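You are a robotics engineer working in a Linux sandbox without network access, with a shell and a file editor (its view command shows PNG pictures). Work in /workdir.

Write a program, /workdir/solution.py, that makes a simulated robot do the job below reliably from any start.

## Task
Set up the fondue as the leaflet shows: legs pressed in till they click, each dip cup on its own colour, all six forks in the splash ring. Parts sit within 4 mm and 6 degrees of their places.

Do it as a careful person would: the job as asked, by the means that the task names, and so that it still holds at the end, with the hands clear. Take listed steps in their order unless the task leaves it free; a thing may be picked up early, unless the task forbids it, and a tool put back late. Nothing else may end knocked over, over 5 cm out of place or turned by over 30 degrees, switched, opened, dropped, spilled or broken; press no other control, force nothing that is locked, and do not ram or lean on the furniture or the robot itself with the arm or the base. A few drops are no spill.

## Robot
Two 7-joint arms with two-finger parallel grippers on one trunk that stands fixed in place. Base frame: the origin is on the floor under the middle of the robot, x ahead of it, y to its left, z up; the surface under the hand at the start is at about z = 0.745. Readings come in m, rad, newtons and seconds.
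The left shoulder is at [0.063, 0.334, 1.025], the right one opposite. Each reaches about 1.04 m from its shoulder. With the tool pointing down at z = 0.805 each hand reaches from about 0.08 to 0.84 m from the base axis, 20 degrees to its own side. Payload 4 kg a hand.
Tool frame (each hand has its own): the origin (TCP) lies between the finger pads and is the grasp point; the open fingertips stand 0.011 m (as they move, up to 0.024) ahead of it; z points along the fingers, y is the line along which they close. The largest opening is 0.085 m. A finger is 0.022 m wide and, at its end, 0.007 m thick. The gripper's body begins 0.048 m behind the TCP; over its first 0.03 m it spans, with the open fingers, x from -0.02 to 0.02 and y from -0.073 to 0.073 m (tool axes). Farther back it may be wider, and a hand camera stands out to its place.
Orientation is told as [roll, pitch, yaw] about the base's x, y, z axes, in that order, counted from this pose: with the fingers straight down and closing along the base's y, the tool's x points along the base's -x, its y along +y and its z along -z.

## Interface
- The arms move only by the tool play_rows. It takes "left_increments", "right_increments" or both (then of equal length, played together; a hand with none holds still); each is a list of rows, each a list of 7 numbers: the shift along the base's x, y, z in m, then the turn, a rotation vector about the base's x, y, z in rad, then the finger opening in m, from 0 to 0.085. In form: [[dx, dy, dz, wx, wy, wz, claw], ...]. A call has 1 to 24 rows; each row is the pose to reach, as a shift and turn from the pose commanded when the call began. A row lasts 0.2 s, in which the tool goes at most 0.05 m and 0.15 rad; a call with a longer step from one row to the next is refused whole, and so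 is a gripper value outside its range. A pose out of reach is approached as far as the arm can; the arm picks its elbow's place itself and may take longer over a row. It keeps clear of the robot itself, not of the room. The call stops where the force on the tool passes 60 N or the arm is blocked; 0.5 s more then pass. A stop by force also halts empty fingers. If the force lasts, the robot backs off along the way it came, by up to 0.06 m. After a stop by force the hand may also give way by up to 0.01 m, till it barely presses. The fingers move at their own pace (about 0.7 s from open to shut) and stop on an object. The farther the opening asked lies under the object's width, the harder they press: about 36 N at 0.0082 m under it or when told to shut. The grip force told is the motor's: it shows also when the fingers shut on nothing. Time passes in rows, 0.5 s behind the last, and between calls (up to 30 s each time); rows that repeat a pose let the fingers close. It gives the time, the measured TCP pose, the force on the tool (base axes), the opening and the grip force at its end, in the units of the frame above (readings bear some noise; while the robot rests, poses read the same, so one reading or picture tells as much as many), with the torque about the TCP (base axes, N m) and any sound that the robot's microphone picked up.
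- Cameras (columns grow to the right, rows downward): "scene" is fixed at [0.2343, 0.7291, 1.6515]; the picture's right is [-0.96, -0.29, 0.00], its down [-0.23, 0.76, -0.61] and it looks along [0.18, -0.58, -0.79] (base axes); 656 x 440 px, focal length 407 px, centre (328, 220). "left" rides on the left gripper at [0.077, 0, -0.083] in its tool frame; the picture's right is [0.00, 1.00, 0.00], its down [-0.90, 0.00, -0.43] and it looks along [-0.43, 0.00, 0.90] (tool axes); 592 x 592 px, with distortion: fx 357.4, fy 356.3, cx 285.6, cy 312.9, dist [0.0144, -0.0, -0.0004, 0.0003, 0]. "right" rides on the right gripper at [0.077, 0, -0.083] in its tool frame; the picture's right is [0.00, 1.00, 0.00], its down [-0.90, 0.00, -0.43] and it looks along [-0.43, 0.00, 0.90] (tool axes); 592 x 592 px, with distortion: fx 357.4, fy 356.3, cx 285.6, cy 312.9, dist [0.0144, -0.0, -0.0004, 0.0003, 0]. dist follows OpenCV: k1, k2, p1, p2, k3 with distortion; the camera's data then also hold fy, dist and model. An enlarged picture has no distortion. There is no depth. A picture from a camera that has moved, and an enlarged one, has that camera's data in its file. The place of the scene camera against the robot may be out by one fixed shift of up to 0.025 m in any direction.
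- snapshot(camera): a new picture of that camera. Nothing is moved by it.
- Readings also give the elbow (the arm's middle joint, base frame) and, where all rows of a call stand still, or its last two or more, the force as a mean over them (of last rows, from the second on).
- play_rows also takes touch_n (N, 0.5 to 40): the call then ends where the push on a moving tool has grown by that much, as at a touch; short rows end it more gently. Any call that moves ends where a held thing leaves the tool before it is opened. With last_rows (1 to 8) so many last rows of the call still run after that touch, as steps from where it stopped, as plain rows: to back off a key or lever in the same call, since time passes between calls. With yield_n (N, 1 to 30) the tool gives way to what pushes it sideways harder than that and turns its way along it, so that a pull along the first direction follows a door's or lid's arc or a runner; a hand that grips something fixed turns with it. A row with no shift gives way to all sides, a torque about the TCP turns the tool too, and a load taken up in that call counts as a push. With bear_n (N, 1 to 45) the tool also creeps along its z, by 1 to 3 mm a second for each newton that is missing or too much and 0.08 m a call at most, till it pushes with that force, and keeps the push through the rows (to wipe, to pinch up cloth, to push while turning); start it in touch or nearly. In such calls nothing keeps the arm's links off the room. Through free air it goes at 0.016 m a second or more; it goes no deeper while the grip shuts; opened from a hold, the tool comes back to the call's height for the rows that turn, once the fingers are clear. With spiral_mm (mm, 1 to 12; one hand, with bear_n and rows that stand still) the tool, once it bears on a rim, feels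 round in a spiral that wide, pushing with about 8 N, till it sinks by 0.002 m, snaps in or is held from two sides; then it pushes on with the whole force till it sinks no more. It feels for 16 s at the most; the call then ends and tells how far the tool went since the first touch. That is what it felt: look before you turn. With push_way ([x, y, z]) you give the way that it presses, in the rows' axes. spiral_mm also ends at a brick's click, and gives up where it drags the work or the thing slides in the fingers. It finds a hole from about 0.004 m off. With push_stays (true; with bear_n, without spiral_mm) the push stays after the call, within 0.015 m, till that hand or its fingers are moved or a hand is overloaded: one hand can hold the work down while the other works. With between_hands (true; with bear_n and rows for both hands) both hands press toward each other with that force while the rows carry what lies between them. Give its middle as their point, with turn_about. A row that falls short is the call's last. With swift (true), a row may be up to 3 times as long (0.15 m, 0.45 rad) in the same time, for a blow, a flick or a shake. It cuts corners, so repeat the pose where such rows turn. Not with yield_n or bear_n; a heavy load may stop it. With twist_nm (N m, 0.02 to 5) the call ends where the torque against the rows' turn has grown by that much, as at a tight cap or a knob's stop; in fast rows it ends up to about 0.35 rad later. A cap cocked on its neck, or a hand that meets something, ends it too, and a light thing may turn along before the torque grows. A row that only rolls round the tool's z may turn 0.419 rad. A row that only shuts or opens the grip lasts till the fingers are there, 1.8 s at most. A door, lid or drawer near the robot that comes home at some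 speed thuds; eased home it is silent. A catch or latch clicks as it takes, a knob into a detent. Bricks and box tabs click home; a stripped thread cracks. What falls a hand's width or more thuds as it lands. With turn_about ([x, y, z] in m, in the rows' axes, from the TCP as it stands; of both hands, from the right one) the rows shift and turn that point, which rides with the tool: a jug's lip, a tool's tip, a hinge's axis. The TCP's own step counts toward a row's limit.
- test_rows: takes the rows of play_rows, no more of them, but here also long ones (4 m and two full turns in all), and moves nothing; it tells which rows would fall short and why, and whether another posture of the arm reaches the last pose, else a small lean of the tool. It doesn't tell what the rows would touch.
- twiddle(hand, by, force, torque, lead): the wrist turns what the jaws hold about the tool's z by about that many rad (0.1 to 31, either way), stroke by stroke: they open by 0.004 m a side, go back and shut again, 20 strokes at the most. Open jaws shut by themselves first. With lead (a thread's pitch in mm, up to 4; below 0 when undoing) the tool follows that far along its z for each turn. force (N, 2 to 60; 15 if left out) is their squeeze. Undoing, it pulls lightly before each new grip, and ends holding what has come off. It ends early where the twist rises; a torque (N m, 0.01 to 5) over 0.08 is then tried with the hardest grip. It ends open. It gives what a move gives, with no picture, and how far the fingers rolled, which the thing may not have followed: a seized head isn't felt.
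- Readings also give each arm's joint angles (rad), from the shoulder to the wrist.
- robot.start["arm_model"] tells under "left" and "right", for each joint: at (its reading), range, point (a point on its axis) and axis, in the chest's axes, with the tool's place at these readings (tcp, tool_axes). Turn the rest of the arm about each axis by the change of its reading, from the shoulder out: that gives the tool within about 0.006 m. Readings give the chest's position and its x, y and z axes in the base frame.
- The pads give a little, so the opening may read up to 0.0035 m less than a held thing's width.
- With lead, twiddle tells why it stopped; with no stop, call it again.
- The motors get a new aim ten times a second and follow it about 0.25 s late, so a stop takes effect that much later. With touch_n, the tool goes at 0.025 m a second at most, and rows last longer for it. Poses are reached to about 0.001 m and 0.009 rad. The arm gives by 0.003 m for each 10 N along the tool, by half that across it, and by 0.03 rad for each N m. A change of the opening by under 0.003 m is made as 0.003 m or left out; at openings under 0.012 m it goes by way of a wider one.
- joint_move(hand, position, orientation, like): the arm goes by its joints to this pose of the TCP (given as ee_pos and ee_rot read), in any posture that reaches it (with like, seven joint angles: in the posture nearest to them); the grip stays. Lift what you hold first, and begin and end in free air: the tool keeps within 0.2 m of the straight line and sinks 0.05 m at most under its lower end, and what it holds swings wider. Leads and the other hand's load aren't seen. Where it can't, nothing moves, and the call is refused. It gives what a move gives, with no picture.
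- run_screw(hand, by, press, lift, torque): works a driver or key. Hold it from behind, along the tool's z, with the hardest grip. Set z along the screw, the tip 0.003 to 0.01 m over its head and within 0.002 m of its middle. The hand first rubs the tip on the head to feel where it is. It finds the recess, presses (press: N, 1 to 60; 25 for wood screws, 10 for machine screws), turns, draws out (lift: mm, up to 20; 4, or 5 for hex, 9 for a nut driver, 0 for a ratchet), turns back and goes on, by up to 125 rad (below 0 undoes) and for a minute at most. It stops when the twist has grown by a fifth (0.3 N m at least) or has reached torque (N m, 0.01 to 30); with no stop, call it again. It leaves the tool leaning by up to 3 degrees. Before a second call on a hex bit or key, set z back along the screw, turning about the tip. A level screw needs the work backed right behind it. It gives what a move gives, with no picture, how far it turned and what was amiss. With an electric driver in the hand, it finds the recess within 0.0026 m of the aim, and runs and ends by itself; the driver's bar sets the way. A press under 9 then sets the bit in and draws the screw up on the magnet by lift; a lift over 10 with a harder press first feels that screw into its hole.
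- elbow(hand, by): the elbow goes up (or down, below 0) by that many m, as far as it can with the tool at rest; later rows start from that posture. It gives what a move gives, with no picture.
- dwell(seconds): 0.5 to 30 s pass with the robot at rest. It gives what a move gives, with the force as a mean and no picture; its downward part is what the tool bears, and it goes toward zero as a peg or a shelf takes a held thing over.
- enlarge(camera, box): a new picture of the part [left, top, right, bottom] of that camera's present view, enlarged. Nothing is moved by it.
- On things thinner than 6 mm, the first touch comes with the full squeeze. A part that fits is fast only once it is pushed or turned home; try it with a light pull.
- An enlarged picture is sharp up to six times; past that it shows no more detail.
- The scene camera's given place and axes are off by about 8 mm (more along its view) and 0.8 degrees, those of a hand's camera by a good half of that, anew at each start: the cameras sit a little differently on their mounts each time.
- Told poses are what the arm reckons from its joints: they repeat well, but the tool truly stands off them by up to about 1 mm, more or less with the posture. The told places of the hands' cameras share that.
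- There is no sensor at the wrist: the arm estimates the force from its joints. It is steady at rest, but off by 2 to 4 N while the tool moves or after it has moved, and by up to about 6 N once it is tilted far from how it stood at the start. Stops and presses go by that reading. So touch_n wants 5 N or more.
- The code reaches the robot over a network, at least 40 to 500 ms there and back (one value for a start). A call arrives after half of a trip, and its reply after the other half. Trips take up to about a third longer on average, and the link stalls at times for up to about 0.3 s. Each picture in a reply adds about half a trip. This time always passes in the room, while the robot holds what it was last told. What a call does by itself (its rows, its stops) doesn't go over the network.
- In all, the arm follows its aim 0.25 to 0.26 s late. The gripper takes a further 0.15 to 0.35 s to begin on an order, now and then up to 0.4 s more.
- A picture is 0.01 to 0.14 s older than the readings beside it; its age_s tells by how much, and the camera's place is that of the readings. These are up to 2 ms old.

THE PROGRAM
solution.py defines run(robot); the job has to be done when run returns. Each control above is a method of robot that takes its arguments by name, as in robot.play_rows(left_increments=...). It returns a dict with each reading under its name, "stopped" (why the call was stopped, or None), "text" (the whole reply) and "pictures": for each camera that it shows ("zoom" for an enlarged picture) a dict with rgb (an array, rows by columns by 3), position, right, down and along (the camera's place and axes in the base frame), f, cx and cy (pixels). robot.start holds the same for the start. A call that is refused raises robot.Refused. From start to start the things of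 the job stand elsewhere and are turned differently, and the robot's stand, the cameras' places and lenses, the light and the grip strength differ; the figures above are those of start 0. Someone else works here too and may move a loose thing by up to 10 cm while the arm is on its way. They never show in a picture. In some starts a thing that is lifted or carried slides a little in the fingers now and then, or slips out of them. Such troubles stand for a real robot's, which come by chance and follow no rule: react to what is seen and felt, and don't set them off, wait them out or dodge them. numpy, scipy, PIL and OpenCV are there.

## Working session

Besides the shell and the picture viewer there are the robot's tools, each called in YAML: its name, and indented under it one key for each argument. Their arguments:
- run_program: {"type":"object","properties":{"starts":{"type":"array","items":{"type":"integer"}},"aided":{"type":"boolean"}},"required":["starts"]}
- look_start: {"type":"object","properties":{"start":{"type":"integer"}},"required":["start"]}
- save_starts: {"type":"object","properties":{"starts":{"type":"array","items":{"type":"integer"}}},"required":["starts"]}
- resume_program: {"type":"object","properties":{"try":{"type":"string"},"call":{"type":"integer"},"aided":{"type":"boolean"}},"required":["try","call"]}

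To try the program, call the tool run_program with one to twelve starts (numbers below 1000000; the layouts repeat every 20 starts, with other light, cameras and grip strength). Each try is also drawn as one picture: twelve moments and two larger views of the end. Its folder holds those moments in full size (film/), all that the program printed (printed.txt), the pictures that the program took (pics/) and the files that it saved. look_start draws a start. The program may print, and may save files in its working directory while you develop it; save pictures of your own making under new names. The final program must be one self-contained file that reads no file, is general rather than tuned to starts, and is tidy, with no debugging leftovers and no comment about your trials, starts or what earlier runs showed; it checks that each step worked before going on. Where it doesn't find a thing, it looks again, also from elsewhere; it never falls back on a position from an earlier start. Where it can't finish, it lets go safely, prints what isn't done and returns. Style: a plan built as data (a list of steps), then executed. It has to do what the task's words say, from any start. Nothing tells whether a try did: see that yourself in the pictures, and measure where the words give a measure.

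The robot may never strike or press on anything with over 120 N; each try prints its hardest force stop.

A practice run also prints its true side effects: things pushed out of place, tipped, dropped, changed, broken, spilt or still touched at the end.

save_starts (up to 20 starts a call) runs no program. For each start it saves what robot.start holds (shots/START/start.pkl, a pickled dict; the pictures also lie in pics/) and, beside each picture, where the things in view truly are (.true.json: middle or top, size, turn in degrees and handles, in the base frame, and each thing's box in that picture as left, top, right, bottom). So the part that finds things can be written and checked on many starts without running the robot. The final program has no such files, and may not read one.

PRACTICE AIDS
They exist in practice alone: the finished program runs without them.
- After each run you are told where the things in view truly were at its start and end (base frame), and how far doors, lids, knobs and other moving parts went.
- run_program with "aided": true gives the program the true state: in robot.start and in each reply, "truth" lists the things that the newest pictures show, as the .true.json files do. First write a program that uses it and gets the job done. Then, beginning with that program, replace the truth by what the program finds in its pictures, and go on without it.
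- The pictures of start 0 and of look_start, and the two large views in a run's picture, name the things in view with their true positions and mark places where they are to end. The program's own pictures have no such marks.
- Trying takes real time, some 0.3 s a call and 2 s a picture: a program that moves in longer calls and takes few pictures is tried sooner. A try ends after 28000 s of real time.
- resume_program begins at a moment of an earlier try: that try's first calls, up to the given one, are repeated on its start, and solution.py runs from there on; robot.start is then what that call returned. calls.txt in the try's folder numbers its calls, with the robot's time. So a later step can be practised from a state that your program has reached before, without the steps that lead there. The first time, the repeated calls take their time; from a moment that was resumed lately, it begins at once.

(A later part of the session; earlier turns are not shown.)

```bash
cd /workdir; cat dev/p6*.py
```

```text
# ---------------------------------------------------------------- the plan

@dataclass(frozen=True)
class Step:
    """Put one part in its seat. Lengths are in mm."""
    name: str
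    kind: Kind
    host: str                 # the part that takes it
    level: float              # height of its foot above the table
    spots: tuple = ((0, 0),)  # where it may go, in the host's frame
    yaw: float = 0.0          # how it is turned against the board
    colour: str = ""
    clicks: bool = False

    @property
    def sort(self):
        return self.kind, self.colour


PLAN = [
    Step("burner cup", BURNER, "board", 8),
    Step("flame regulator", REGULATOR, "burner cup", 35),
    *[Step(f"leg {number}", LEG, "board", 8, tuple(LEG_SEATS), clicks=True) for number in (1, 2, 3)],
    *[Step(f"{colour} dip cup", CUP, "board", 8, tuple(CUP_SEATS), colour=colour) for colour in TINTS],
    Step("pot ring", POT_RING, "board", 76.7),
    Step("pot", POT, "pot ring", 81, yaw=20 * DEG),
    Step("splash ring", SPLASH_RING, "pot", 159.7),
    *[Step(f"fork {number}", FORK, "splash ring", 99, tuple(SLEEVES)) for number in range(1, 7)],
]


# ---------------------------------------------------------------- ways to hold a part

@dataclass
class Grasp:
    pose: np.ndarray  # of the tool in the part's frame
    width: float      # of the part between the pads
    opening: float    # of the fingers before and after
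    cost: float = 0.0

    @property
    def hand(self):
        return hand_points(self.opening)


@dataclass
class Move:
    """A part, who takes it and how, and where it is set down."""
    cost: float = np.inf
    thing: Thing = None
    arm: Arm = None
    grasp: Grasp = None
    goal: np.ndarray = None


def hover_height(kind):
    return kind.entry * MM + 0.025


def look_height(kind):
    return kind.top - kind.grip[0] * MM + 0.04


def lift_height(kind):
    return max(kind.top + 0.02, 0.06)


def tool_on(contact, axes, width, depth):
    """The tool's pose with its fingertips that deep past the contact point."""
    return frame(contact - axes[:, 2] * (fingertip(width) - depth), axes)


def usual_grasps(kind):
    """The grasps from above on a standing part, with the pads on its grip."""
    grasps, width = [], kind.width * MM
    bearings = DEG * np.array(kind.bearings if kind.folds else [0])
    for lean, bearing, flip in product(DEG * np.array([0, 10, -10, 20, -20, 30]), bearings, (1, -1) if kind.wall else (1,)):
        contact = MM * np.array([kind.wall * np.cos(bearing), kind.wall * np.sin(bearing), np.mean(kind.grip)])
        depth = (np.ptp(kind.grip) / 2 * MM - 0.011 * abs(np.sin(lean))) / np.cos(lean)
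        tool = tool_on(contact, hand_axes(bearing + flip * np.pi / 2, lean), width, depth)
        handle_out_of_sight = 1 - np.cos(yaw_of(tool)) if kind.folds == 1 else 0
        grasps.append(Grasp(tool, width, width + 0.02, abs(lean) * (8 if kind.wall else 2.5) + handle_out_of_sight))
    return grasps


def rescue_grasps(kind, holds):
    """The grasps across a round part's axis from any direction, for one that has fallen or is hemmed in."""
    grasps = []
    for (rank, (level, width)), lean, depth, slack in product(
            enumerate(MM * np.array(holds)), DEG * np.arange(0, 360, 15), MM * np.array([9, 5, 1, -3.5]), (7 * MM, 3 * MM)):
        bite = depth * abs(np.sin(lean)) + 0.011 * abs(np.cos(lean))
        if bite > 4 * MM:
            tool = tool_on(level * UP, hand_axes(0, lean), width, depth)
            cost = 0.5 * rank + 150 * (9 * MM - depth) + 400 * (7 * MM - slack)
            grasps.append(Grasp(tool, width, max(width, kind.width * MM) + 2 * slack, cost))
    return grasps


# ---------------------------------------------------------------- what stands where

WALL_BESIDE_BOARD = 0.58
TRUNK_FRONT = 0.12
REACH_ACROSS = 0.27  # how far past the board's middle a hand stays clear of the other arm
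FAR_OFF, FAR_TURNED = 3.5 * MM, 5 * DEG


class Room:
    """The board with what has been put on it, the loose parts and what else is in the way."""

    def __init__(self, board):
        self.board = Thing(BOARD, board)
        self.placed = {"board": self.board}
        self.loose, self.holders, self.seat_colours = [], set(), {}
        x, self.middle = board[:2, 3]
        self.wall = self.middle - WALL_BESIDE_BOARD
        self.table = (x - 0.24, x + 0.46, self.wall, self.middle + 0.64)
        self.leaflet = upright(x + 0.27, self.middle, TABLE)

    @property
    def things(self):
        return [*self.placed.values(), *self.loose]

    def known_blocks(self):
        """Convex blocks round the leaflet and the parts that are accounted for."""
        leaflet = [(x, y, z) for x, z in ((0.006, 0.01), (0.155, 0.27), (0.17, 0.01)) for y in (-0.215, 0.215)]
        parts = [block for thing in self.things if thing is not self.board for block in thing.blocks()]
        return parts + [carry(self.leaflet, leaflet)]

    def move_board(self, pose):
        change = pose @ inverse(self.board.pose)
        for thing in self.placed.values():
            thing.pose = change @ thing.pose

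    def seat(self, step, spot):
        host = self.placed[step.host].pose
        facing = yaw_of(host if any(spot) else self.board.pose)
        return upright(*host[:2, 3], TABLE, facing) @ upright(*MM * np.array([*spot, step.level]), step.yaw)

    def free_spots(self, step):
        taken = [other.pose for other in self.placed.values() if other.kind is step.kind]
        return [spot for spot in step.spots if self.seat_colours.get(spot, "") == step.colour
                and all(gap(self.seat(step, spot), pose) > 0.02 for pose in taken)]

    def spot_for(self, step, thing):
        """The spot that the thing is in already, or else the farthest, so that the way to the others stays open."""
        gaps = {spot: gap(self.seat(step, spot), thing.pose) for spot in self.free_spots(step)}
        return min(gaps, key=lambda spot: gaps[spot] - 1 if gaps[spot] < 0.02 else -gaps[spot])

    def sits_right(self, step, thing):
        """Whether the thing is well within the task's limits of one of the step's seats."""
        kind = thing.kind
        seat = min((self.seat(step, spot) for spot in step.spots if self.seat_colours.get(spot, "") == step.colour),
                   key=lambda seat: gap(seat, thing.pose))
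        off = np.linalg.norm(carry(thing.pose - seat, (0, 0, kind.top / 2)))
        turned = abs(wrap(yaw_of(thing.pose) - yaw_of(seat), 2 * np.pi / kind.folds)) if kind.folds else 0
        return off < FAR_OFF and max(turned, tilt_of(thing.pose)) < FAR_TURNED

    def settle(self, step, thing):
        self.loose = [other for other in self.loose if other is not thing]
        self.placed[step.name] = thing

    def note_holders(self):
        """Legs and forks that stand in a row tell where their rack and their block are."""
        for thing, other in permutations(self.loose, 2):
            if thing.kind is other.kind and thing.kind.holder and 0.04 < gap(thing.pose, other.pose) < 0.055:
                radius, height = MM * np.array(thing.kind.holder)
                self.holders.add((*thing.pose[:2, 3].round(3), radius, TABLE + height))

    def in_holder(self, thing):
        return any(np.linalg.norm(thing.pose[:2, 3] - holder[:2]) < 4 * MM for holder in self.holders)

    def obstacles(self, but=None):
        return np.array([*self.holders] + [row for thing in self.things if thing is not but for row in thing.cylinders()])

    def clearances(self, points, obstacles):
        """How far each point stays from the obstacles, the leaflet, the wall and the robot's trunk."""
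        beside = np.linalg.norm(points[:, None, :2] - obstacles[:, :2], axis=2) - obstacles[:, 2]
        x, y, z = carry(inverse(self.leaflet), points).T
        leaflet = np.max([z * np.sin(30 * DEG) - x * np.cos(30 * DEG), np.abs(y) - 0.215, z - 0.27], 0)
        return np.min([np.maximum(beside, points[:, None, 2] - obstacles[:, 3]).min(1, initial=1.0), leaflet,
                       points[:, 1] - self.wall, points[:, 0] - TRUNK_FRONT], 0)

    def clearance(self, points, obstacles):
        return self.clearances(points, obstacles).min()

    def within_side(self, arm, points):
        return (arm.side * (self.middle - points[..., 1])).max() < REACH_ACROSS

    def awkwardness(self, arm, tool, rise, hand, obstacles):
        """The cost of coming down from rise above to this pose; infinite if it cannot be done."""
        points = carry(tool, hand)
        if tool[2, 2] > -0.45 or abs(tool[2, 1]) > 0.3 or points[:, 2].min() < TABLE + MM:
            return np.inf
        ease = min(arm.ease(tool), arm.ease(raised(tool, rise)))
        if ease < 0 or not self.within_side(arm, carry(tool, [(0, 0, 0), (0, 0, -WRIST)])):
            return np.inf
        room = self.clearance(points, obstacles[obstacles[:, 3] > points[:, 2].min() - 0.7 * MM])
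        if room < 0.7 * MM:
            return np.inf
        crossing = max(0, -arm.side * tool[1, 3] - 0.1)
        roll = abs(arm.posture(tool)[6] - arm.posture(arm.aim)[6])
        return (8 * max(0, 1 - room / 0.02) ** 2 + 1.5 * max(0, 1 - ease / 0.3) ** 2 + 12 * crossing + 0.25 * roll
                + 15 * abs(tool[2, 1]) + 6 * max(0, tool[2, 2] + 0.7))

    def best_goal(self, arm, kind, grasp, goals, obstacles):
        """The handiest of the goals (each a cost and a pose) for a part that is held so, with its whole cost."""
        return min(((cost + self.awkwardness(arm, goal @ grasp.pose, hover_height(kind), grasp.hand, obstacles), goal)
                    for cost, goal in goals), key=lambda option: option[0])

    def best_move(self, arms, thing, grasps, rolls, goals, obstacles, tried=()):
        """The cheapest move to one of the goals, unlike the tried ones. Each grasp may be turned by the rolls."""
        picks = []
        for (index, grasp), roll, arm in product(enumerate(grasps), rolls, arms):
            tool = thing.pose @ roll @ grasp.pose
            if tool[2, 2] < 0 and abs(tool[2, 1]) < 0.3:
                cost = grasp.cost + self.awkwardness(arm, tool, lift_height(thing.kind), grasp.hand, obstacles)
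                cost += sum(2 * max(0, 1 - np.abs(tool - before).max()) for used, before in tried if used is arm)
                picks.append((cost, index, arm, roll))
        best, ends = Move(), {}
        for cost, index, arm, roll in sorted(picks, key=lambda pick: pick[0]):
            if cost >= best.cost:
                break
            grasp = grasps[index]
            if (index, arm) not in ends:
                ends[index, arm] = self.best_goal(arm, thing.kind, grasp, goals, obstacles)
            more, goal = ends[index, arm]
            if cost + more < best.cost:
                best = Move(cost + more, thing, arm, replace(grasp, pose=roll @ grasp.pose), goal @ inverse(roll))
        return best

    def move_to_seat(self, arms, thing, seat, obstacles, tried=()):
        """The best move straight into the seat. Of the parts that have fallen, only legs and forks can make it."""
        kind = thing.kind
        goals = [(0, seat @ turned) for turned in turns(kind.folds or 24)]
        if thing.fallen:
            grasps = rescue_grasps(kind, kind.holds[:1]) if kind.holder else []
        else:
            grasps = usual_grasps(kind)
        return self.best_move(arms, thing, grasps, turns(1 if kind.folds else 24), goals, obstacles, tried)

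    def move_to_open(self, arms, thing, seat, obstacles, tried):
        """The best move to an open spot: to stand the part up there, or else to lay it ready for that."""
        kind = thing.kind
        grasps = rescue_grasps(kind, kind.holds)

        def onward(thing, spot, tried=()):
            if kind.holder:
                return self.move_to_seat(arms, thing, seat, obstacles, tried)
            standing = [(0, upright(*spot, TABLE) @ turned) for turned in turns(12)]
            return self.best_move(arms, thing, grasps, turns(24), standing, obstacles, tried)

        for spot in self.open_spots(thing, obstacles):
            move = Move() if kind.holder else onward(thing, spot, tried)
            if move.cost == np.inf:
                lying = []
                for yaw in DEG * np.arange(0, 360, 45):
                    pose = tipped(kind, (*spot, 0), yaw, kind.lies_at * DEG)
                    pose = raised(pose, TABLE - lowest(kind, pose))
                    cost = onward(Thing(kind, pose), spot).cost
                    lying += [(cost, pose @ turned) for turned in turns(2)]
                move = self.best_move(arms, thing, grasps, turns(24), lying, obstacles, tried)
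            if move.cost < np.inf:
                return move
        return Move()

    def open_spots(self, thing, obstacles):
        """The three best places on the bare table: with room round them, in easy reach and near the thing."""
        near_edge = self.table[0] + 0.04
        x, y = np.mgrid[near_edge + 0.1:0.72:0.02, self.middle - 0.46:self.middle + 0.52:0.02]
        points = np.stack([x.ravel(), y.ravel(), np.full(x.size, TABLE)], 1)
        room = self.clearances(points, obstacles + (0, 0, 0, 1)).reshape(x.shape)
        score = np.minimum(room, 0.12) - 0.05 * np.hypot(x - thing.middle[0], y - thing.middle[1]) - 0.1 * abs(x - 0.48)
        peaks = np.flatnonzero((score == maximum_filter(score, 7)) & (room > thing.kind.radius + 0.03))
        return points[peaks[np.argsort(-score.ravel()[peaks])[:3]], :2]

    def route(self, arm, goal, points):
        """Two poses, above the hand and above the goal, between which the points pass over everything."""
        obstacles = self.obstacles()

        def room(poses):
            return min(self.clearance(carry(pose, points), obstacles) for pose in poses)

        ends, routes = (arm.aim, goal), []
        for level in TABLE + np.arange(0.10, 0.36, 0.02):
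            tops = [arm.within_reach(raised(end, max(0, level - carry(end, points)[:, 2].min()))) for end in ends]
            if all(top is not None for top in tops):
                spare = min(room(arm.swing_path(*tops)) - min(0.03, room(tops) if level > TABLE + 0.3 else 1), *[
                    room(np.linspace(end, top, 8)) - min(0.03, room([end])) + 2 * MM for end, top in zip(ends, tops)])
                if spare >= 0:
                    return tops
                routes.append((spare, tops))
        spare, tops = max(routes, key=lambda route: route[0], default=(-1, None))
        if spare < -0.02:
            raise Failed("there is no free way for the hand")
        return tops
```

```bash
cd /workdir; cat dev/p7*.py
```

```text
# ---------------------------------------------------------------- doing the job

FIRST_LOOKS = [(0.42, 0.12, 1.08), (0.55, 0.05, 1.10), (0.36, -0.02, 1.10), (0.45, 0.25, 1.10)]
SURVEY = [(-0.04, 0.08, 1.08), (0.17, 0.08, 1.06), (0.2, 0.30, 1.07), (0.0, 0.33, 1.10)]
TOUCH = 7
TRIES = 6


class Job:
    def __init__(self, robot):
        self.readings = dict(robot.start)
        self.arms = [Arm(robot, self.readings, "left", 1), Arm(robot, self.readings, "right", -1)]
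        self.room = None
        self.busy = None    # the arm that is away from its rest
        self.load = None    # the part that it holds, with its pose in the tool frame
        self.origin = None  # where that part was taken from
        self.tried = []     # the arms and tool poses with which this step has been tried
        self.surveys = 0

    # ------------------------------------------------------------ getting about

    def rest_pose(self, arm):
        y = self.room.wall + WALL_BESIDE_BOARD + 0.44 * arm.side if self.room else 0.33 * arm.side
        return arm.facing(0.33, y, 1.14)

    def rest(self):
        if self.busy:
            self.travel(self.busy, self.rest_pose(self.busy))
            self.busy = None

    def travel(self, arm, goal, opening=None):
        """Bring the hand to the goal over the top of what stands between; the fingers are set up there."""
        if self.busy is not arm:
            self.rest()
            self.busy = arm
        points = hand_points(max(arm.width, opening or 0))
        up, over = self.room.route(arm, goal, np.vstack([points, *(self.load.blocks() if self.load else [])]))
        for go, pose in ((arm.move, up), (arm.swing, over), (arm.move, goal)):
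            if np.abs(pose - arm.aim).max() > 1e-4:
                there = go(pose)
                self.check_hold(arm)
                if not there:
                    raise Failed("the arm was stopped on its way")
            if opening and pose is up and abs(arm.width - opening) > 3 * MM:
                arm.grip(opening)

    def check_hold(self, arm):
        if self.load and arm.width / MM < 0.5 * self.load.kind.width:
            self.load = None
            raise Failed("the part is not in the fingers")

    # ------------------------------------------------------------ looking round

    def sights_of(self, thing, views):
        """The views without what stands in front of this thing."""
        sights = []
        for view in views:
            eye = view.camera[:3, 3]
            points = carry(thing.pose, thing.kind.shape.outline(carry(inverse(thing.pose), eye), 0.4)[0][0])
            if view.shows(view.project(points)).any() or view is views[0]:
                blocks = [block for other in self.room.things if other is not thing and other.kind is not BOARD
                          for block in other.blocks_before(points, eye)]
                blocks += [carry(view.tool, block) for block in self.load.blocks()] if self.load else []
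                sights.append(view.without(blocks))
        return sights

    def begin(self):
        """Bring the arms into a known posture, find the board and calibrate the cameras on it."""
        for arm in self.arms[::-1]:
            arm.move(raised(arm.aim, max(0.0, 1.1 - arm.aim[2, 3])))
            arm.swing(self.rest_pose(arm))
        self.busy = arm = self.arms[0]
        for place in FIRST_LOOKS:
            arm.swing(arm.facing(*place))
            board = find_board(arm.look())
            if board is not None:
                break
        else:
            raise Failed("the board was not found")
        self.room = Room(board)
        views = self.calibrated_views(self.arms[0]) + self.calibrated_views(self.arms[1])
        self.room.seat_colours = {
            spot: colour_of(tint(views, self.room.board.pose @ upright(*MM * np.array(spot), 0), 6, 8))
            for spot in CUP_SEATS}
        if len(set(self.room.seat_colours.values())) < len(CUP_SEATS):
            raise Failed("the colours on the board could not be told apart")
        self.room.leaflet = find_leaflet(views, self.room.board.pose)
        self.find_missing(views)

    def calibrated_views(self, arm):
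        views = self.tour(arm, [(0, 0, 1.0, 2.1), (0, 0, 1.0, 0.4)] + SURVEY)
        arm.mount, self.room.board.pose = calibrate(views, self.room.board.pose)
        return [arm.view_of(view.picture) for view in views]

    def tour(self, arm, places):
        """Views from places given against the board's middle, on the arm's own side."""
        x, y = self.room.board.pose[:2, 3]
        views = []
        for ahead, aside, height, *twist in places:
            self.travel(arm, arm.facing(x + ahead, y + aside * arm.side, height, *twist), WIDEST)
            views.append(arm.look())
        return views

    def survey(self):
        """Look the whole table over again, each time from somewhat different places."""
        self.surveys += 1
        ahead, aside = around(5, 0.05)[2 * self.surveys % 5]
        places = [(x + ahead, y + aside, z, 0.4 + 0.4 * (self.surveys % 3)) for x, y, z in SURVEY]
        arms = sorted(self.arms, key=lambda arm: arm is not self.busy)
        views = self.tour(arms[0], places) + self.tour(arms[1], places)
        if not self.follow_board(views):
            self.search_board(views)
        self.room.loose = [thing for thing in self.room.loose if self.measure(views, thing) is not False]
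        self.review_seats(views)
        self.find_missing(views)

    def follow_board(self, views):
        """Bring the board's pose up to date; False if the views show that it has gone."""
        board = self.room.board
        views = self.sights_of(board, views)
        if agreement(views, BOARD.shape, board.pose)[1] < 0.1:
            return True
        pose, _ = slide_to(views, BOARD.shape, board.pose, 3 * MM, 0.5 * MM)
        pose, support = fit(views, BOARD.shape, pose, (MM, MM, 1e-5, 1e-5, 1e-5, 0.005))
        if support > SURE:
            self.room.move_board(pose)
        return support > SURE

    def search_board(self, views):
        before = self.room.board.pose
        pose, _ = best_near(views, BOARD.shape, before, (0.12, 0.12, 0, 0, 0, 0.5), (6 * MM, 6 * MM, 1, 1, 1, 0.04))
        self.room.move_board(fit(views, BOARD.shape, pose, ON_TABLE, reaches=(5 * MM, *WIDE_REACHES))[0])
        if not self.follow_board(views):
            self.room.move_board(before)
            raise Failed("the board was not found again")

    def measure(self, views, thing):
        """Bring a thing's pose up to date. Tells whether it is there, or None if the views cannot tell."""
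        kind, views = thing.kind, self.sights_of(thing, views)
        if agreement(views, kind.shape, thing.pose)[1] < 0.3:
            return None
        pose, _ = locate(views, kind, thing.pose, 4 * MM, 0.15)
        pose, support = fit(views, kind.shape, pose, (2 * MM, 2 * MM, MM, 0.02, 0.02, 0.03 if kind.folds else 1e-5),
                            frame(carry(pose, (0, 0, kind.top / 2))))
        there = bool(sureness_of(views, kind, pose, support) > SURE and turned_so(views, kind, pose))
        if there:
            thing.pose = pose
        return there

    def review_seats(self, views):
        """Strike off the parts that have left their seats, and note those that sit right after all."""
        room = self.room
        for step in PLAN:
            thing = room.placed.get(step.name)
            bears = any(other.host == step.name and other.name in room.placed for other in PLAN)
            if thing and not step.clicks:
                there = self.measure(views, thing)
                if not bears and (there is False or not room.sits_right(step, thing)):
                    print(f"{step.name}: it has left its seat")
                    del room.placed[step.name]
                    room.loose += [thing] if there else []
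            elif step.host in room.placed and not step.clicks:
                for thing in room.loose:
                    if thing.sort == step.sort and room.sits_right(step, thing) and step.name not in room.placed:
                        room.settle(step, thing)

    def find_missing(self, views):
        room = self.room
        x, y = room.board.pose[:2, 3]
        wanted = Counter(step.sort for step in PLAN if step.name not in room.placed)
        wanted -= Counter(thing.sort for thing in room.loose)
        for view in views:
            view.hide([block for thing in room.placed.values() if thing is not room.board for block in thing.blocks()])
        room.loose += recognise(views, wanted, (x - 0.24, x + 0.42, room.wall, room.wall + 1.2), room.loose)
        room.note_holders()

    # ------------------------------------------------------------ one step

    def choose(self, step):
        """The part to take for a step, its spot, and the arm and grasp for it."""
        options = []
        for thing in self.room.loose:
            if thing.sort == step.sort:
                spot = self.room.spot_for(step, thing)
                seat = self.room.seat(step, spot)
                cost, arm, grasp = self.room.best_grasp(self.arms, thing, seat, self.tried)
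                options.append((cost - 100 * (gap(seat, thing.pose) < 0.02), thing, spot, arm, grasp))
        if not options:
            raise Failed("the part was not found")
        cost, *choice = min(options, key=lambda option: option[0])
        if cost == np.inf:
            raise Failed("no grasp reaches the part")
        return choice

    def take(self, arm, thing, grasp):
        kind = thing.kind
        self.tried.append((arm, thing.pose @ grasp))
        self.travel(arm, raised(thing.pose @ grasp, look_height(kind)), kind.width * MM + 2 * SLACK)
        pose, sureness = locate(self.sights_of(thing, [arm.look()]), kind, thing.pose, 4 * MM, 0.06)
        if sureness < SURE:
            self.room.loose.remove(thing)
            raise Failed("the part is not where it was")
        moved, thing.pose = gap(pose, thing.pose), pose
        if moved > 2 * MM:
            arm.move(raised(pose @ grasp, look_height(kind) - 0.02))
        if not arm.move(pose @ grasp, 0.005, touch_n=TOUCH):
            raise Failed("the fingers met something on the way down")
        arm.grip(0.0)
        if abs(arm.width / MM - kind.width) > 3:
            arm.release(kind.width * MM + 2 * SLACK)
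            raise Failed("the fingers did not close on the part")
        self.load, self.origin = Thing(kind, inverse(arm.pose) @ pose, thing.colour), pose
        self.room.loose.remove(thing)
        arm.move(raised(arm.aim, lift_height(kind)), 0.02)
        self.check_hold(arm)

    def measure_load(self, arm, view):
        """See how the part really sits in the fingers."""
        kind = self.load.kind
        shape = WHEN_HELD.get(kind, kind.shape)
        pose = view.tool @ self.load.pose
        pivot = view.tool @ frame((0, 0, fingertip(arm.width) - np.ptp(kind.grip) / 2 * MM))
        views = [view]
        if kind in WHEN_HELD:
            view = copy(view)
            view.clear, view.slopes = np.ones_like(view.clear), {}
            views = [view, arm.look_closely(view, carry(pose, [(0, 0, 0), (0, 0, 0.4 * kind.top)]))]
        lever = max(kind.top, kind.radius)
        slid, _ = best_near(views[:1], shape, pose, (5 * MM, 0, 12 * MM, 0, 0.14, 0),
                            (MM, 1, MM, 1, 1.5 * MM / lever, 1), pivot)
        spread = (2 * MM, MM, 2 * MM, 0.015, 0.03, 0.015 if kind.folds else 1e-5)
        fits = [fit(views, shape, start, spread, pivot, WIDE_REACHES[2:] + (0.4 * MM,)) for start in (pose, slid)]
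        pose, support = fits[1] if fits[1][1] > fits[0][1] + 0.05 else fits[0]
        if support > SURE:
            self.load.pose = inverse(view.tool) @ pose

    def measure_host(self, step, view):
        """See where the seat really is."""
        if not self.follow_board([view]):
            raise Failed("the board is not where it was")
        host = self.room.placed[step.host]
        if host is not self.room.board:
            pose, support = fit(self.sights_of(host, [view]), host.kind.shape, host.pose,
                                (MM, MM, 1e-5, 1e-5, 1e-5, 0.01 if host.kind.folds else 1e-5))
            if support > SURE:
                host.pose = pose

    def lower(self, arm, seat):
        """Lower the held part on to the seat till it touches."""
        kind, tool = self.load.kind, seat @ inverse(self.load.pose)
        if arm.move(raised(tool, (kind.entry + 8) * MM), 0.01):
            arm.move(raised(tool, -6 * MM), 0.005 if kind is FORK else 0.003, touch_n=TOUCH)
        self.check_hold(arm)

    def put(self, arm, step, spot):
        """Bring the held part into its seat."""
        kind, room = step.kind, self.room
        _, angle = room.best_turn(arm, kind, room.seat(step, spot), inverse(self.load.pose), room.obstacles())

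        def seat():
            return room.seat(step, spot) @ upright(0, 0, 0, angle)

        def height_left():
            return carry(arm.pose @ self.load.pose - seat(), (0, 0, kind.top / 2))[2]

        self.travel(arm, raised(seat(), hover_height(kind)) @ inverse(self.load.pose))
        for attempt in range(4):
            view = arm.look()
            self.measure_load(arm, view)
            self.measure_host(step, view)
            self.lower(arm, seat())
            if height_left() > 4 * MM and attempt > 1 and kind is not FORK:
                arm.feel_in()
            if height_left() < 4 * MM:
                return
            arm.move(raised(arm.aim, hover_height(kind) - height_left()), 0.02)
            self.check_hold(arm)
        raise Failed("the part does not go into its seat")

    def press_home(self, arm):
        """Press the held leg in till it clicks; if it slides in the fingers, press on its shoulder."""
        leg = arm.pose @ self.load.pose
        if not arm.heard_click:
            arm.move(raised(arm.aim, -0.018), 0.0015, touch_n=20)
        clicked = arm.heard_click
        for force in (24, 36):
            if not clicked:
                arm.release(LEG.width * MM + 2 * SLACK)
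                self.load = None
                arm.move(raised(arm.aim, LEG_SHOULDER * MM + 3 * MM + leg[2, 3] - arm.aim[2, 3] + fingertip(0)), 0.01)
                arm.grip(0.0)
                arm.move(raised(arm.aim, -0.036), 0.0015, touch_n=force)
                clicked = arm.heard_click
        self.load = Thing(LEG, inverse(arm.pose) @ leg)
        return clicked

    def let_go(self, arm):
        thing, self.load = Thing(self.load.kind, arm.pose @ self.load.pose, self.load.colour), None
        arm.release(thing.kind.width * MM + 2 * SLACK)
        self.room.loose.append(thing)
        arm.move(raised(arm.aim, look_height(thing.kind)), 0.02)
        return thing

    def put_back(self, arm):
        """Return the held part to where it came from, or else set it down under the hand."""
        try:
            self.travel(arm, raised(self.origin, lift_height(self.load.kind)) @ inverse(self.load.pose))
            self.measure_load(arm, arm.look())
            self.lower(arm, self.origin)
        except Failed:
            if self.load:
                arm.move(raised(arm.aim, TABLE - arm.aim[2, 3]), 0.005, touch_n=TOUCH)
        if self.load:
            self.let_go(arm)

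    def perform(self, step):
        thing, spot, arm, grasp = self.choose(step)
        self.take(arm, thing, grasp)
        self.put(arm, step, spot)
        clicked = step.clicks and self.press_home(arm)
        thing = self.let_go(arm)
        seen = self.measure([arm.look()], thing)
        if step.clicks and not clicked:
            raise Failed("the leg did not click")
        if not clicked and not (seen and self.room.sits_right(step, thing)):
            raise Failed("the part does not sit right")
        self.room.settle(step, thing)

    # ------------------------------------------------------------ the whole job

    def undone(self, plan):
        return [step for step in plan if not self.room or step.name not in self.room.placed]

    def execute(self, plan):
        """Do the steps in their order. The table is looked over after each mishap, and at the end."""
        self.begin()
        attempts = Counter()
        while steps := self.undone(plan):
            step = steps[0]
            attempts[step.name] += 1
            if attempts[step.name] > TRIES:
                raise Failed(f"gave up on the {step.name}")
            try:
                self.perform(step)
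                self.tried = []
                if len(steps) > 1:
                    continue
            except Failed as trouble:
                print(f"{step.name}: {trouble}")
                if self.load:
                    self.put_back(self.busy)
            self.survey()

    def withdraw(self):
        """Take the hands clear."""
        if self.room:
            try:
                self.rest()
            except Failed:
                self.busy.move(raised(self.busy.aim, 0.15))


def run(robot):
    job = Job(robot)
    try:
        job.execute(PLAN)
    except Failed as trouble:
        print("Stopped:", trouble)
    job.withdraw()
    undone = [step.name for step in job.undone(PLAN)]
    print("Not done: " + ", ".join(undone) if undone else "The fondue is set up.")
```

```bash
cd /workdir; cat dev/debug.py dev/plansim.py dev/drops.py dev/det.py dev/strays.py dev/lg.sh dev/stats.py
```

```text
# ================================================================ development hooks
import pickle as _pk, time as _time, os as _os
np.set_printoptions(suppress=True, precision=1, linewidth=250)
_LOG = []; _J = []; _N = [0]; _FITS = []; _CALLS = [0]
def _log(*a):
    if not _LOG: _LOG.append(open('log.txt', 'w', buffering=1))
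    print(f"{_J[0].readings['time']:6.1f} c{_CALLS[0]}" if _J else '', *a, file=_LOG[0])
def _p(pose): return f"{pose[:3,3]*1e3} yaw {yaw_of(pose)/DEG:.1f} tilt {tilt_of(pose)/DEG:.1f}"
_KN = {v: k for k, v in list(globals().items()) if isinstance(v, Kind)}
class _Robot:
    def __init__(s, r): s._r = r; s.start = r.start; s.Refused = r.Refused
    def __getattr__(s, name):
        def f(**kw):
            _CALLS[0] += 1
            try: r = getattr(s._r, name)(**kw)
            except s._r.Refused as e: _log('   REFUSED', name, e); raise
            if name in ('snapshot', 'enlarge'): return r
            h = kw.get('hand') or ('left' if 'left_increments' in kw else 'right')
            extra = [l[:150] for l in r['text'].split('\n') if l and not l.startswith(('hardest', 'stops so', 'left_', 'right_', 'chest', 'time', 'left joints', 'right joints'))]
            opts = {k: v for k, v in kw.items() if k.endswith(('_n', '_mm'))}
            _log('     .', name[:5], h[0], opts or '', np.array(r[h + '_ee_pos']) * 1e3, 'F', r[h + '_contact_force'], 'w', round(r[h + '_gripper_width'] * 1e3, 1), 'q3', r[h + '_joint angles'][2], 'q7', r[h + '_joint angles'][6], extra or '')
            return r
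        return f
def _wrap(owner, name, after):
    f = owner[name] if isinstance(owner, dict) else getattr(owner, name)
    def g(*a, **k):
        _FITS.clear(); t = _time.process_time()
        r = f(*a, **k)
        after(r, _time.process_time() - t, *a, **k); _FITS.clear()
        return r
    if isinstance(owner, dict): owner[name] = g
    else: setattr(owner, name, g)
_fit = fit
def fit(views, shape, pose, *a, **k):
    r = _fit(views, shape, pose, *a, **k); _FITS.append((views, shape, *r)); return r
_view_of = Arm.view_of
def _vo(self, picture):
    v = _view_of(self, picture); _N[0] += 1; v.n = _N[0]
    _os.makedirs('v', exist_ok=True)
    _pk.dump((dict(picture, rgb=cv2.imencode('.jpg', picture['rgb'], [cv2.IMWRITE_JPEG_QUALITY, 97, cv2.IMWRITE_JPEG_SAMPLING_FACTOR, cv2.IMWRITE_JPEG_SAMPLING_FACTOR_444])[1]), v.tool, self.mount, self.width), open(f'v{v.n:03d}.pkl', 'wb'))
    return v
Arm.view_of = _vo
def _draw(tag, fits):
    ims = {}
    for views, shape, pose, sup in fits:
        for v in views[:2]:
            if v.n not in ims:
                im = np.clip(255 * (np.clip(v.image, 0, 255) / 255) ** .7, 0, 255); im[v.clear < 1] *= (1, .88, 1.); ims[v.n] = np.ascontiguousarray(im.astype(np.uint8)[:, :, ::-1])
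            U = v.project(shape.outline(carry(inverse(pose), v.camera[:3, 3]))[0][0], pose)
            for u in U[v.shows(U)]: cv2.circle(ims[v.n], tuple((u * 16).astype(int)), 16, (0, 255, 0), -1, cv2.LINE_AA, 4)
    for n, im in ims.items(): cv2.imwrite(f'o{n:03d}_{tag}.jpg', im[::-1, ::-1])
    return list(ims)
def _sup(): return ' '.join(f'{f[3]:.2f}' for f in _FITS)
_locate = locate; _QUIET = [0]
def locate(views, kind, pose, span, twist=0.0):
    r = _locate(views, kind, pose, span, twist)
    if len(views) == 1 and span > 3.5 * MM and not _QUIET[0]:
        _log('   locate', _KN[kind], 'sure %.2f' % r[1], 'd', (r[0][:3, 3] - pose[:3, 3]) * 1e3, 'dyaw %.1f' % (wrap(yaw_of(r[0]) - yaw_of(pose)) / DEG), _p(r[0]), _draw('loc', _FITS[-1:]))
    return r
_wrap(globals(), 'calibrate', lambda r, t, *a: _log('cal', _p(r[1]), [1e3 * x for x in difference(inverse(CAMERA) @ r[0], np.eye(4))], _sup()))
_wrap(globals(), 'find_leaflet', lambda r, t, *a: _log('leaflet', _p(r), _sup(), '%.1fs' % t))
_wrap(Job, 'find_missing', lambda r, t, s, v: _log('STOCK %.1fs' % t, v[0].n, v[-1].n, *[f"{_KN[x.kind][:3]}{x.colour[:1]}({x.pose[0,3]*1e3:.0f},{x.pose[1,3]*1e3:.0f})" for x in s.room.loose]))
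_wrap(Job, 'choose', lambda r, t, s, step: _log('STEP', step.name, '%.1fs' % t, _p(r[0].pose), np.round(r[1]), r[2].name, 'lean %.0f' % (-np.arcsin(r[3][2, 0]) / DEG)))
_ml = Job.measure_load
def _measure_load(s, arm, view):
    _FITS.clear(); before = s.load.pose; r = _ml(s, arm, view); d = s.load.pose @ inverse(before)
    c = np.array([0, 0, fingertip(arm.width) - np.ptp(s.load.kind.grip) / 2 * MM])
    _log('   load', _sup(), 'slid', (carry(d, c) - c) * 1e3, 'turned deg', difference(d, np.eye(4))[1] / DEG, 'foot', (s.load.pose[:3, 3] - before[:3, 3]) * 1e3, _draw('load', _FITS))
    return r
Job.measure_load = _measure_load
_wrap(Job, 'measure_host', lambda r, t, s, step, view: _log('   host', _sup(), _p(s.room.placed[step.host].pose), _draw('host', _FITS) if step.kind is FORK else ''))
_lg = Job.let_go
def _let_go(s, arm, *a):
    _log('   let go at', _p(arm.pose @ s.load.pose), 'level %.1f' % (((arm.pose @ s.load.pose)[2, 3] - TABLE) * 1e3)); return _lg(s, arm, *a)
Job.let_go = _let_go
_in = Job.measure
def _measure(s, views, thing):
    _QUIET[0] = 1; _FITS.clear(); before = thing.pose; r = _in(s, views, thing); _QUIET[0] = 0; k = thing.kind
    st = [t for t in PLAN if t.sort == thing.sort and t.host in s.room.placed]
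    seat = min((s.room.seat(st[0], p) for p in st[0].spots), key=lambda p: gap(p, thing.pose)) if st else None
    near = seat is not None and gap(seat, thing.pose) < .02
    if near or not r or len(views) == 1:
        ref = seat if near else before
        _log('   inspect' if len(views) == 1 else '     review', _KN[k], thing.colour, r, _sup(), 'off', carry(thing.pose - ref, (0, 0, k.top / 2)) * 1e3, 'dyaw %.1f' % (wrap(yaw_of(thing.pose) - yaw_of(ref), 2 * np.pi / k.folds) / DEG) if k.folds else '', 'tilt %.1f' % (tilt_of(thing.pose) / DEG), _draw('insp', _FITS[-1:]) if len(views) == 1 else '')
    _FITS.clear()
    return r
Job.measure = _measure
_ji = Job.__init__
def _init(s, robot): _ji(s, robot); _J[:] = [s]
Job.__init__ = _init
_print = print
def print(*a, **k):
    if 'file' not in k: _log('PRINT', *a)
    _print(*a, **k)
_run = run
def run(robot):
    try: _run(_Robot(robot))
    except Exception:
        import traceback; _log(traceback.format_exc()); raise
    import resource; _log('peak MB', resource.getrusage(resource.RUSAGE_SELF).ru_maxrss // 1000, 'cpu', round(_time.process_time()))
"""Offline: plan and route the whole job on the true layouts, with a robot that does as told."""
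import pickle,time,json,sys,glob
for f in sorted(glob.glob('dev/p[1-9]_*.py')): exec(open(f).read())
np.set_printoptions(suppress=True,precision=2,linewidth=200)
KN={'burner cup':BURNER,'flame regulator':REGULATOR,'pot ring':POT_RING,'fondue pot':POT,'splash ring':SPLASH_RING,'fondue fork':FORK}
def world(s,rng=None):
    T={}
    for f in glob.glob(f'shots/{s}/pics/*.true.json'):
        for t in json.load(open(f))['things']: T[t['name'],tuple(t['centre'])]=t
    T=list(T.values()); b=[t for t in T if t['name']=='fondue board'][0]
    room=Room(upright(*b['centre'][:2],TABLE,b['yaw']*DEG)); x,y=b['centre'][:2]
    room.seat_colours=dict(zip(CUP_SEATS,TINTS))
    for t in T:
        k=CUP if 'dip cup' in t['name'] else KN.get(t['name'])
        if k:
            p=upright(*t['centre'][:2],TABLE+k.level*MM,t['yaw']*DEG)@upright(-.04 if k is POT else 0,-.0125 if k is POT_RING else 0,0)
            room.loose.append(Thing(k,p,t['name'].split()[0] if k is CUP else ''))
    for i in range(3): room.loose.append(Thing(LEG,upright(x+.13+.05*i,y+.235,TABLE+.004)))
    room.leaflet=upright(max([x+.275]+[t.pose[0,3]+.04 for t in room.loose if t.kind is CUP and abs(t.pose[1,3]-y)<.2]),y+.02,TABLE)
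    room.note_holders()
    return room
def fake(s):
    class R: start=pickle.load(open(f'shots/{s}/start.pkl','rb'))
    job=Job(R)
    for a in job.arms:
        def go(goal,*r,a=a,**k):
            if a.ease(goal)<-.12: print('   !!reach',a.name,goal[:3,3],a.posture(goal))
            a.aim=goal; return True
        a.move=a.swing=go
        a.grip=lambda o,a=a: job.readings.update({a.name+'_gripper_width':min(o,WIDEST)})
    job.check_hold=lambda arm:None
    return job
if __name__=='__main__':
  for s in map(int,sys.argv[1:]):
    job=fake(s); room=job.room=world(s); out=[]; t0=time.time()
    for a in job.arms: a.aim=job.rest_pose(a)
    for step in PLAN:
        try:
            if not any(t.kind is step.kind and t.colour==step.colour for t in room.loose): out.append(step.name+' unseen'); room.placed[step.name]=Thing(step.kind,room.seat(step,room.spot_for(step,room.board))); continue
            thing,spot,arm,grasp=job.choose(step); k=thing.kind; cost=room.best_grasp([arm],thing,room.seat(step,spot),[])[0]
            job.travel(arm,raised(thing.pose@grasp,look_height(k)),k.width*MM+.02); arm.grip(k.width*MM); arm.move(raised(thing.pose@grasp,lift_height(k)))
            room.loose.remove(thing); job.load=Thing(k,inverse(grasp))
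            _,ang=room.best_turn(arm,k,room.seat(step,spot),grasp,room.obstacles()); seat=room.seat(step,spot)@upright(0,0,0,ang)
            job.travel(arm,raised(seat,hover_height(k))@grasp); job.load=None; arm.grip(k.width*MM+.02); room.placed[step.name]=Thing(k,seat); arm.move(raised(seat@grasp,k.top-k.grip[0]*MM+.04))
            out.append(f"{step.name[:2]}:{arm.name[0]}{-np.arcsin(grasp[2,0])/DEG:.0f}"+(f"({cost:.0f})" if cost>3 else ''))
        except Failed as e:
            out.append(f'[{step.name} FAILED {e} load={bool(job.load)}]'); job.load=None; room.placed[step.name]=Thing(step.kind,room.seat(step,room.spot_for(step,room.board)))
    print(s,'%.0fs'%(time.time()-t0),*out)

# ================================================================ development: drop parts and look
def _scenario(robot):
    job = Job(robot); job.begin()
    rng = np.random.default_rng(int(abs(robot.start['left_ee_pos'][0]) * 1e6))
    names = ['burner cup', 'leg 1', 'white dip cup', 'fork 1', 'blue dip cup', 'leg 2', 'yellow dip cup', 'fork 2', 'green dip cup', 'flame regulator']
    for i, name in enumerate(names):
        step = next(s for s in PLAN if s.name == name)
        try:
            options = []
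            for thing in job.room.loose:
                if thing.sort == step.sort:
                    options.append((*job.room.best_grasp(job.arms, thing, thing.pose, []), thing))
            cost, arm, grasp, thing = min(options, key=lambda o: o[0])
            job.take(arm, thing, grasp)
            arm.move(raised(arm.aim, rng.uniform(0, .05)))
            way = unit(job.room.board.pose[:3, 3] - arm.aim[:3, 3]) * (1, 1, 0) + rng.normal(0, .4, 3) * (1, 1, 0)
            tilt = turn(rng.normal(0, .15, 3))
            arm.move(frame(arm.aim[:3, 3] + way * rng.uniform(0, .04), tilt @ arm.aim[:3, :3]))
            arm.opening = min(WIDEST, arm.width + .015); job.load = None
            arm.move(frame(arm.aim[:3, 3] + way * .07, arm.aim[:3, :3]), rng.uniform(.008, .02))
            arm.move(raised(arm.aim, .04))
            _log('DROPPED', name)
        except Failed as e:
            _log('FAILED', name, e); job.load = None
        if i in (3, 9):
            views = job.tour(job.arms[0], SURVEY) + job.tour(job.arms[1], SURVEY)
            _log('SURVEY', views[0].n, views[-1].n)
            _pk.dump((job.room.board.pose, job.room.leaflet, job.room.holders, [(_KN[t.kind], t.pose, t.colour) for t in job.room.loose], [v.n for v in views]), open(f'state{i}.pkl', 'wb'))
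    job.withdraw()
_run = _scenario
import pickle,time,json,sys,glob
for f in('p1_base','p2_parts','p3_see','p4_arm','p5_find','p5b_stray','p6_room'): exec(open(f'dev/{f}.py').read())
np.set_printoptions(suppress=True,precision=2,linewidth=200)
def truth(s):
    T={}
    for f in glob.glob(f'shots/{s%20}/pics/*.true.json'):
        for t in json.load(open(f))['things']: T[t['name'],tuple(t['centre'])]=t
    return list(T.values())
def views_of(f):
    d=pickle.load(open(f,'rb'))
    return [View(p,t,d[a]['mount'],.085) for a in d for p,t in d[a]['views']],d['left']['board']
KN={'burner':BURNER,'reg':REGULATOR,'leg':LEG,'cup':CUP,'ring':POT_RING,'pot':POT,'splash':SPLASH_RING,'fork':FORK}
def near(T,p):
    t=min(T,key=lambda t:np.hypot(*(np.array(t['centre'][:2])-p[:2,3]))); return t['name'][:12],round(1e3*np.hypot(*(np.array(t['centre'][:2])-p[:2,3]))),t['yaw']
def lv(run,n):
    p,tool,mount,w=pickle.load(open(f'runs/{run}/v{n:03d}.pkl','rb')); p['rgb']=cv2.imdecode(p['rgb'],1); v=View(p,tool,mount,w); v.n=n; return v
def first(run): return [lv(run,n) for n in (*range(8,14),*range(20,26))]
def up(x,y,z,yaw=0): return upright(x*MM,y*MM,z*MM,yaw*DEG)
def pic(v,items=(),crop=None,size=592,gain=.65):
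    """crop: world points to frame"""
    im=np.clip(255*(np.clip(v.image,0,255)/255)**gain,0,255); im[v.clear<1]*=(1,.88,1.); im=np.ascontiguousarray(im.astype(np.uint8)[:,:,::-1])
    lo,k=np.zeros(2),size/v.size[0]
    if crop is not None:
        U=v.project(crop); s=np.ptp(U,axis=0).max()+30; lo=(U.max(0)+U.min(0))/2-s/2; k=size/s
    im=cv2.warpAffine(im,np.array([[k,0,-k*lo[0]],[0,k,-k*lo[1]]]),(size,size),flags=cv2.INTER_CUBIC)
    for i,(s,p) in enumerate(items):
        U=v.project(s.outline(carry(inverse(p),v.camera[:3,3]))[0][0],p)
        for u in (U[v.shows(U)]-lo)*k: cv2.circle(im,tuple((u*16).astype(int)),14,[(0,255,0),(255,0,255),(255,255,0)][i%3],-1,cv2.LINE_AA,4)
    return im
def save(ims,cols=3,size=592,out='/tmp/a.png'):
    import sheet; sheet.sheet(ims,out,cols,1,1,size)
import sys; sys.path.insert(0,'dev')
exec(open('dev/det.py').read())
END={1:dict(burner=(272,399,762),reg=(387,367,756),fork=[(344,-152,805),(581,-234,752)],green=(608,137,769),yellow=(602,73,765),blue=(513,352,769),white=(531,76,765)),
3:dict(burner=(339,300,762),reg=(380,277,770),fork=[(511,-279,754),(832,-288,752)],green=(589,92,769),yellow=(639,-70,765),blue=(586,154,765),white=(672,-286,765)),
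9:dict(burner=(315,361,774),reg=(440,266,756),fork=[(452,-305,794),(530,-297,759)],green=(566,-29,769),yellow=(646,30,769),blue=(662,-108,765),white=(708,-248,769)),
10:dict(burner=(354,236,762),reg=(706,320,756),fork=[(473,-243,752),(793,-165,752)],green=(744,-256,765),yellow=(778,113,769),blue=(389,26,765),white=(754,-19,769)),
11:dict(burner=(532,340,762),reg=(428,260,755),fork=[(583,-265,844),(519,100,773)],green=(608,-13,769),yellow=(705,207,769),blue=(701,296,769),white=(603,-89,765)),
13:dict(burner=(273,189,762),reg=(398,135,756),fork=[(455,-260,752)],green=(607,-208,765),yellow=(540,-40,765),blue=(671,188,765),white=(621,-328,765))}
def scene(s):
    run=f'014_start{s}'; B,L,H,loose,ns=pickle.load(open(f'runs/{run}/state9.pkl','rb'))
    V=[lv(run,n) for n in ns]; things=[Thing(globals()[k],p,c) for k,p,c in loose]
    sheet=carry(L,[(x,y,z) for x,z in((0,0),(.155,.27),(.17,0)) for y in(-.215,.215)])
    for v in V: v.hide([b for t in things for b in t.blocks()]+[sheet])
    x,y=B[:2,3]
    return V,(x-.2,x+.46,y-.58,y+.66),things
#!/bin/bash
# lg.sh run_start [from regexp] [n lines] : log without call lines
awk -v pat="${2:-.}" '$0 ~ pat {f=1} f' runs/$1/log.txt | grep -v ' c[0-9]* *\. ' | cut -c1-170 | head -${3:-60}
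import re,sys,glob,collections
W=collections.defaultdict(list); P=[]
for f in sorted(sum([glob.glob(f'runs/{a}*/log.txt') for a in sys.argv[1:]],[])):
    L=open(f).read().split('\n'); step=None
    for i,l in enumerate(L):
        if 'STEP' in l: step=[w for w in l.split('STEP ')[1].split(' ') if w in('burner','regulator','leg','dip','ring','pot','splash','fork')]; step=' '.join(step); n=0
        if "'touch_n': 7" in l and step and n==0:
            n=1; m=re.search(r' w (\S+)',L[i+1]); m2=re.search(r' w (\S+)',L[i+2])
            if m and m2: W[step].append((float(m[1]),float(m2[1])))
        if "'touch_n': 2" in l or "'touch_n': 3" in l:
            z=lambda s: float(re.search(r'\[ *\S+ +\S+ +(\S+) *\]',s)[1])
            P.append(f"{re.search(r'touch_n.: (..)',l)[1]}:{z(l)-z(L[i-1]):.1f}{'s' if 'snap' in l else ''}" if '   . ' in L[i-1] else '?')
for k,v in W.items(): print(k,len(v),sorted(set(a for a,b in v)),sorted(set(round(b-a,1) for a,b in v)))
print(*P)
```

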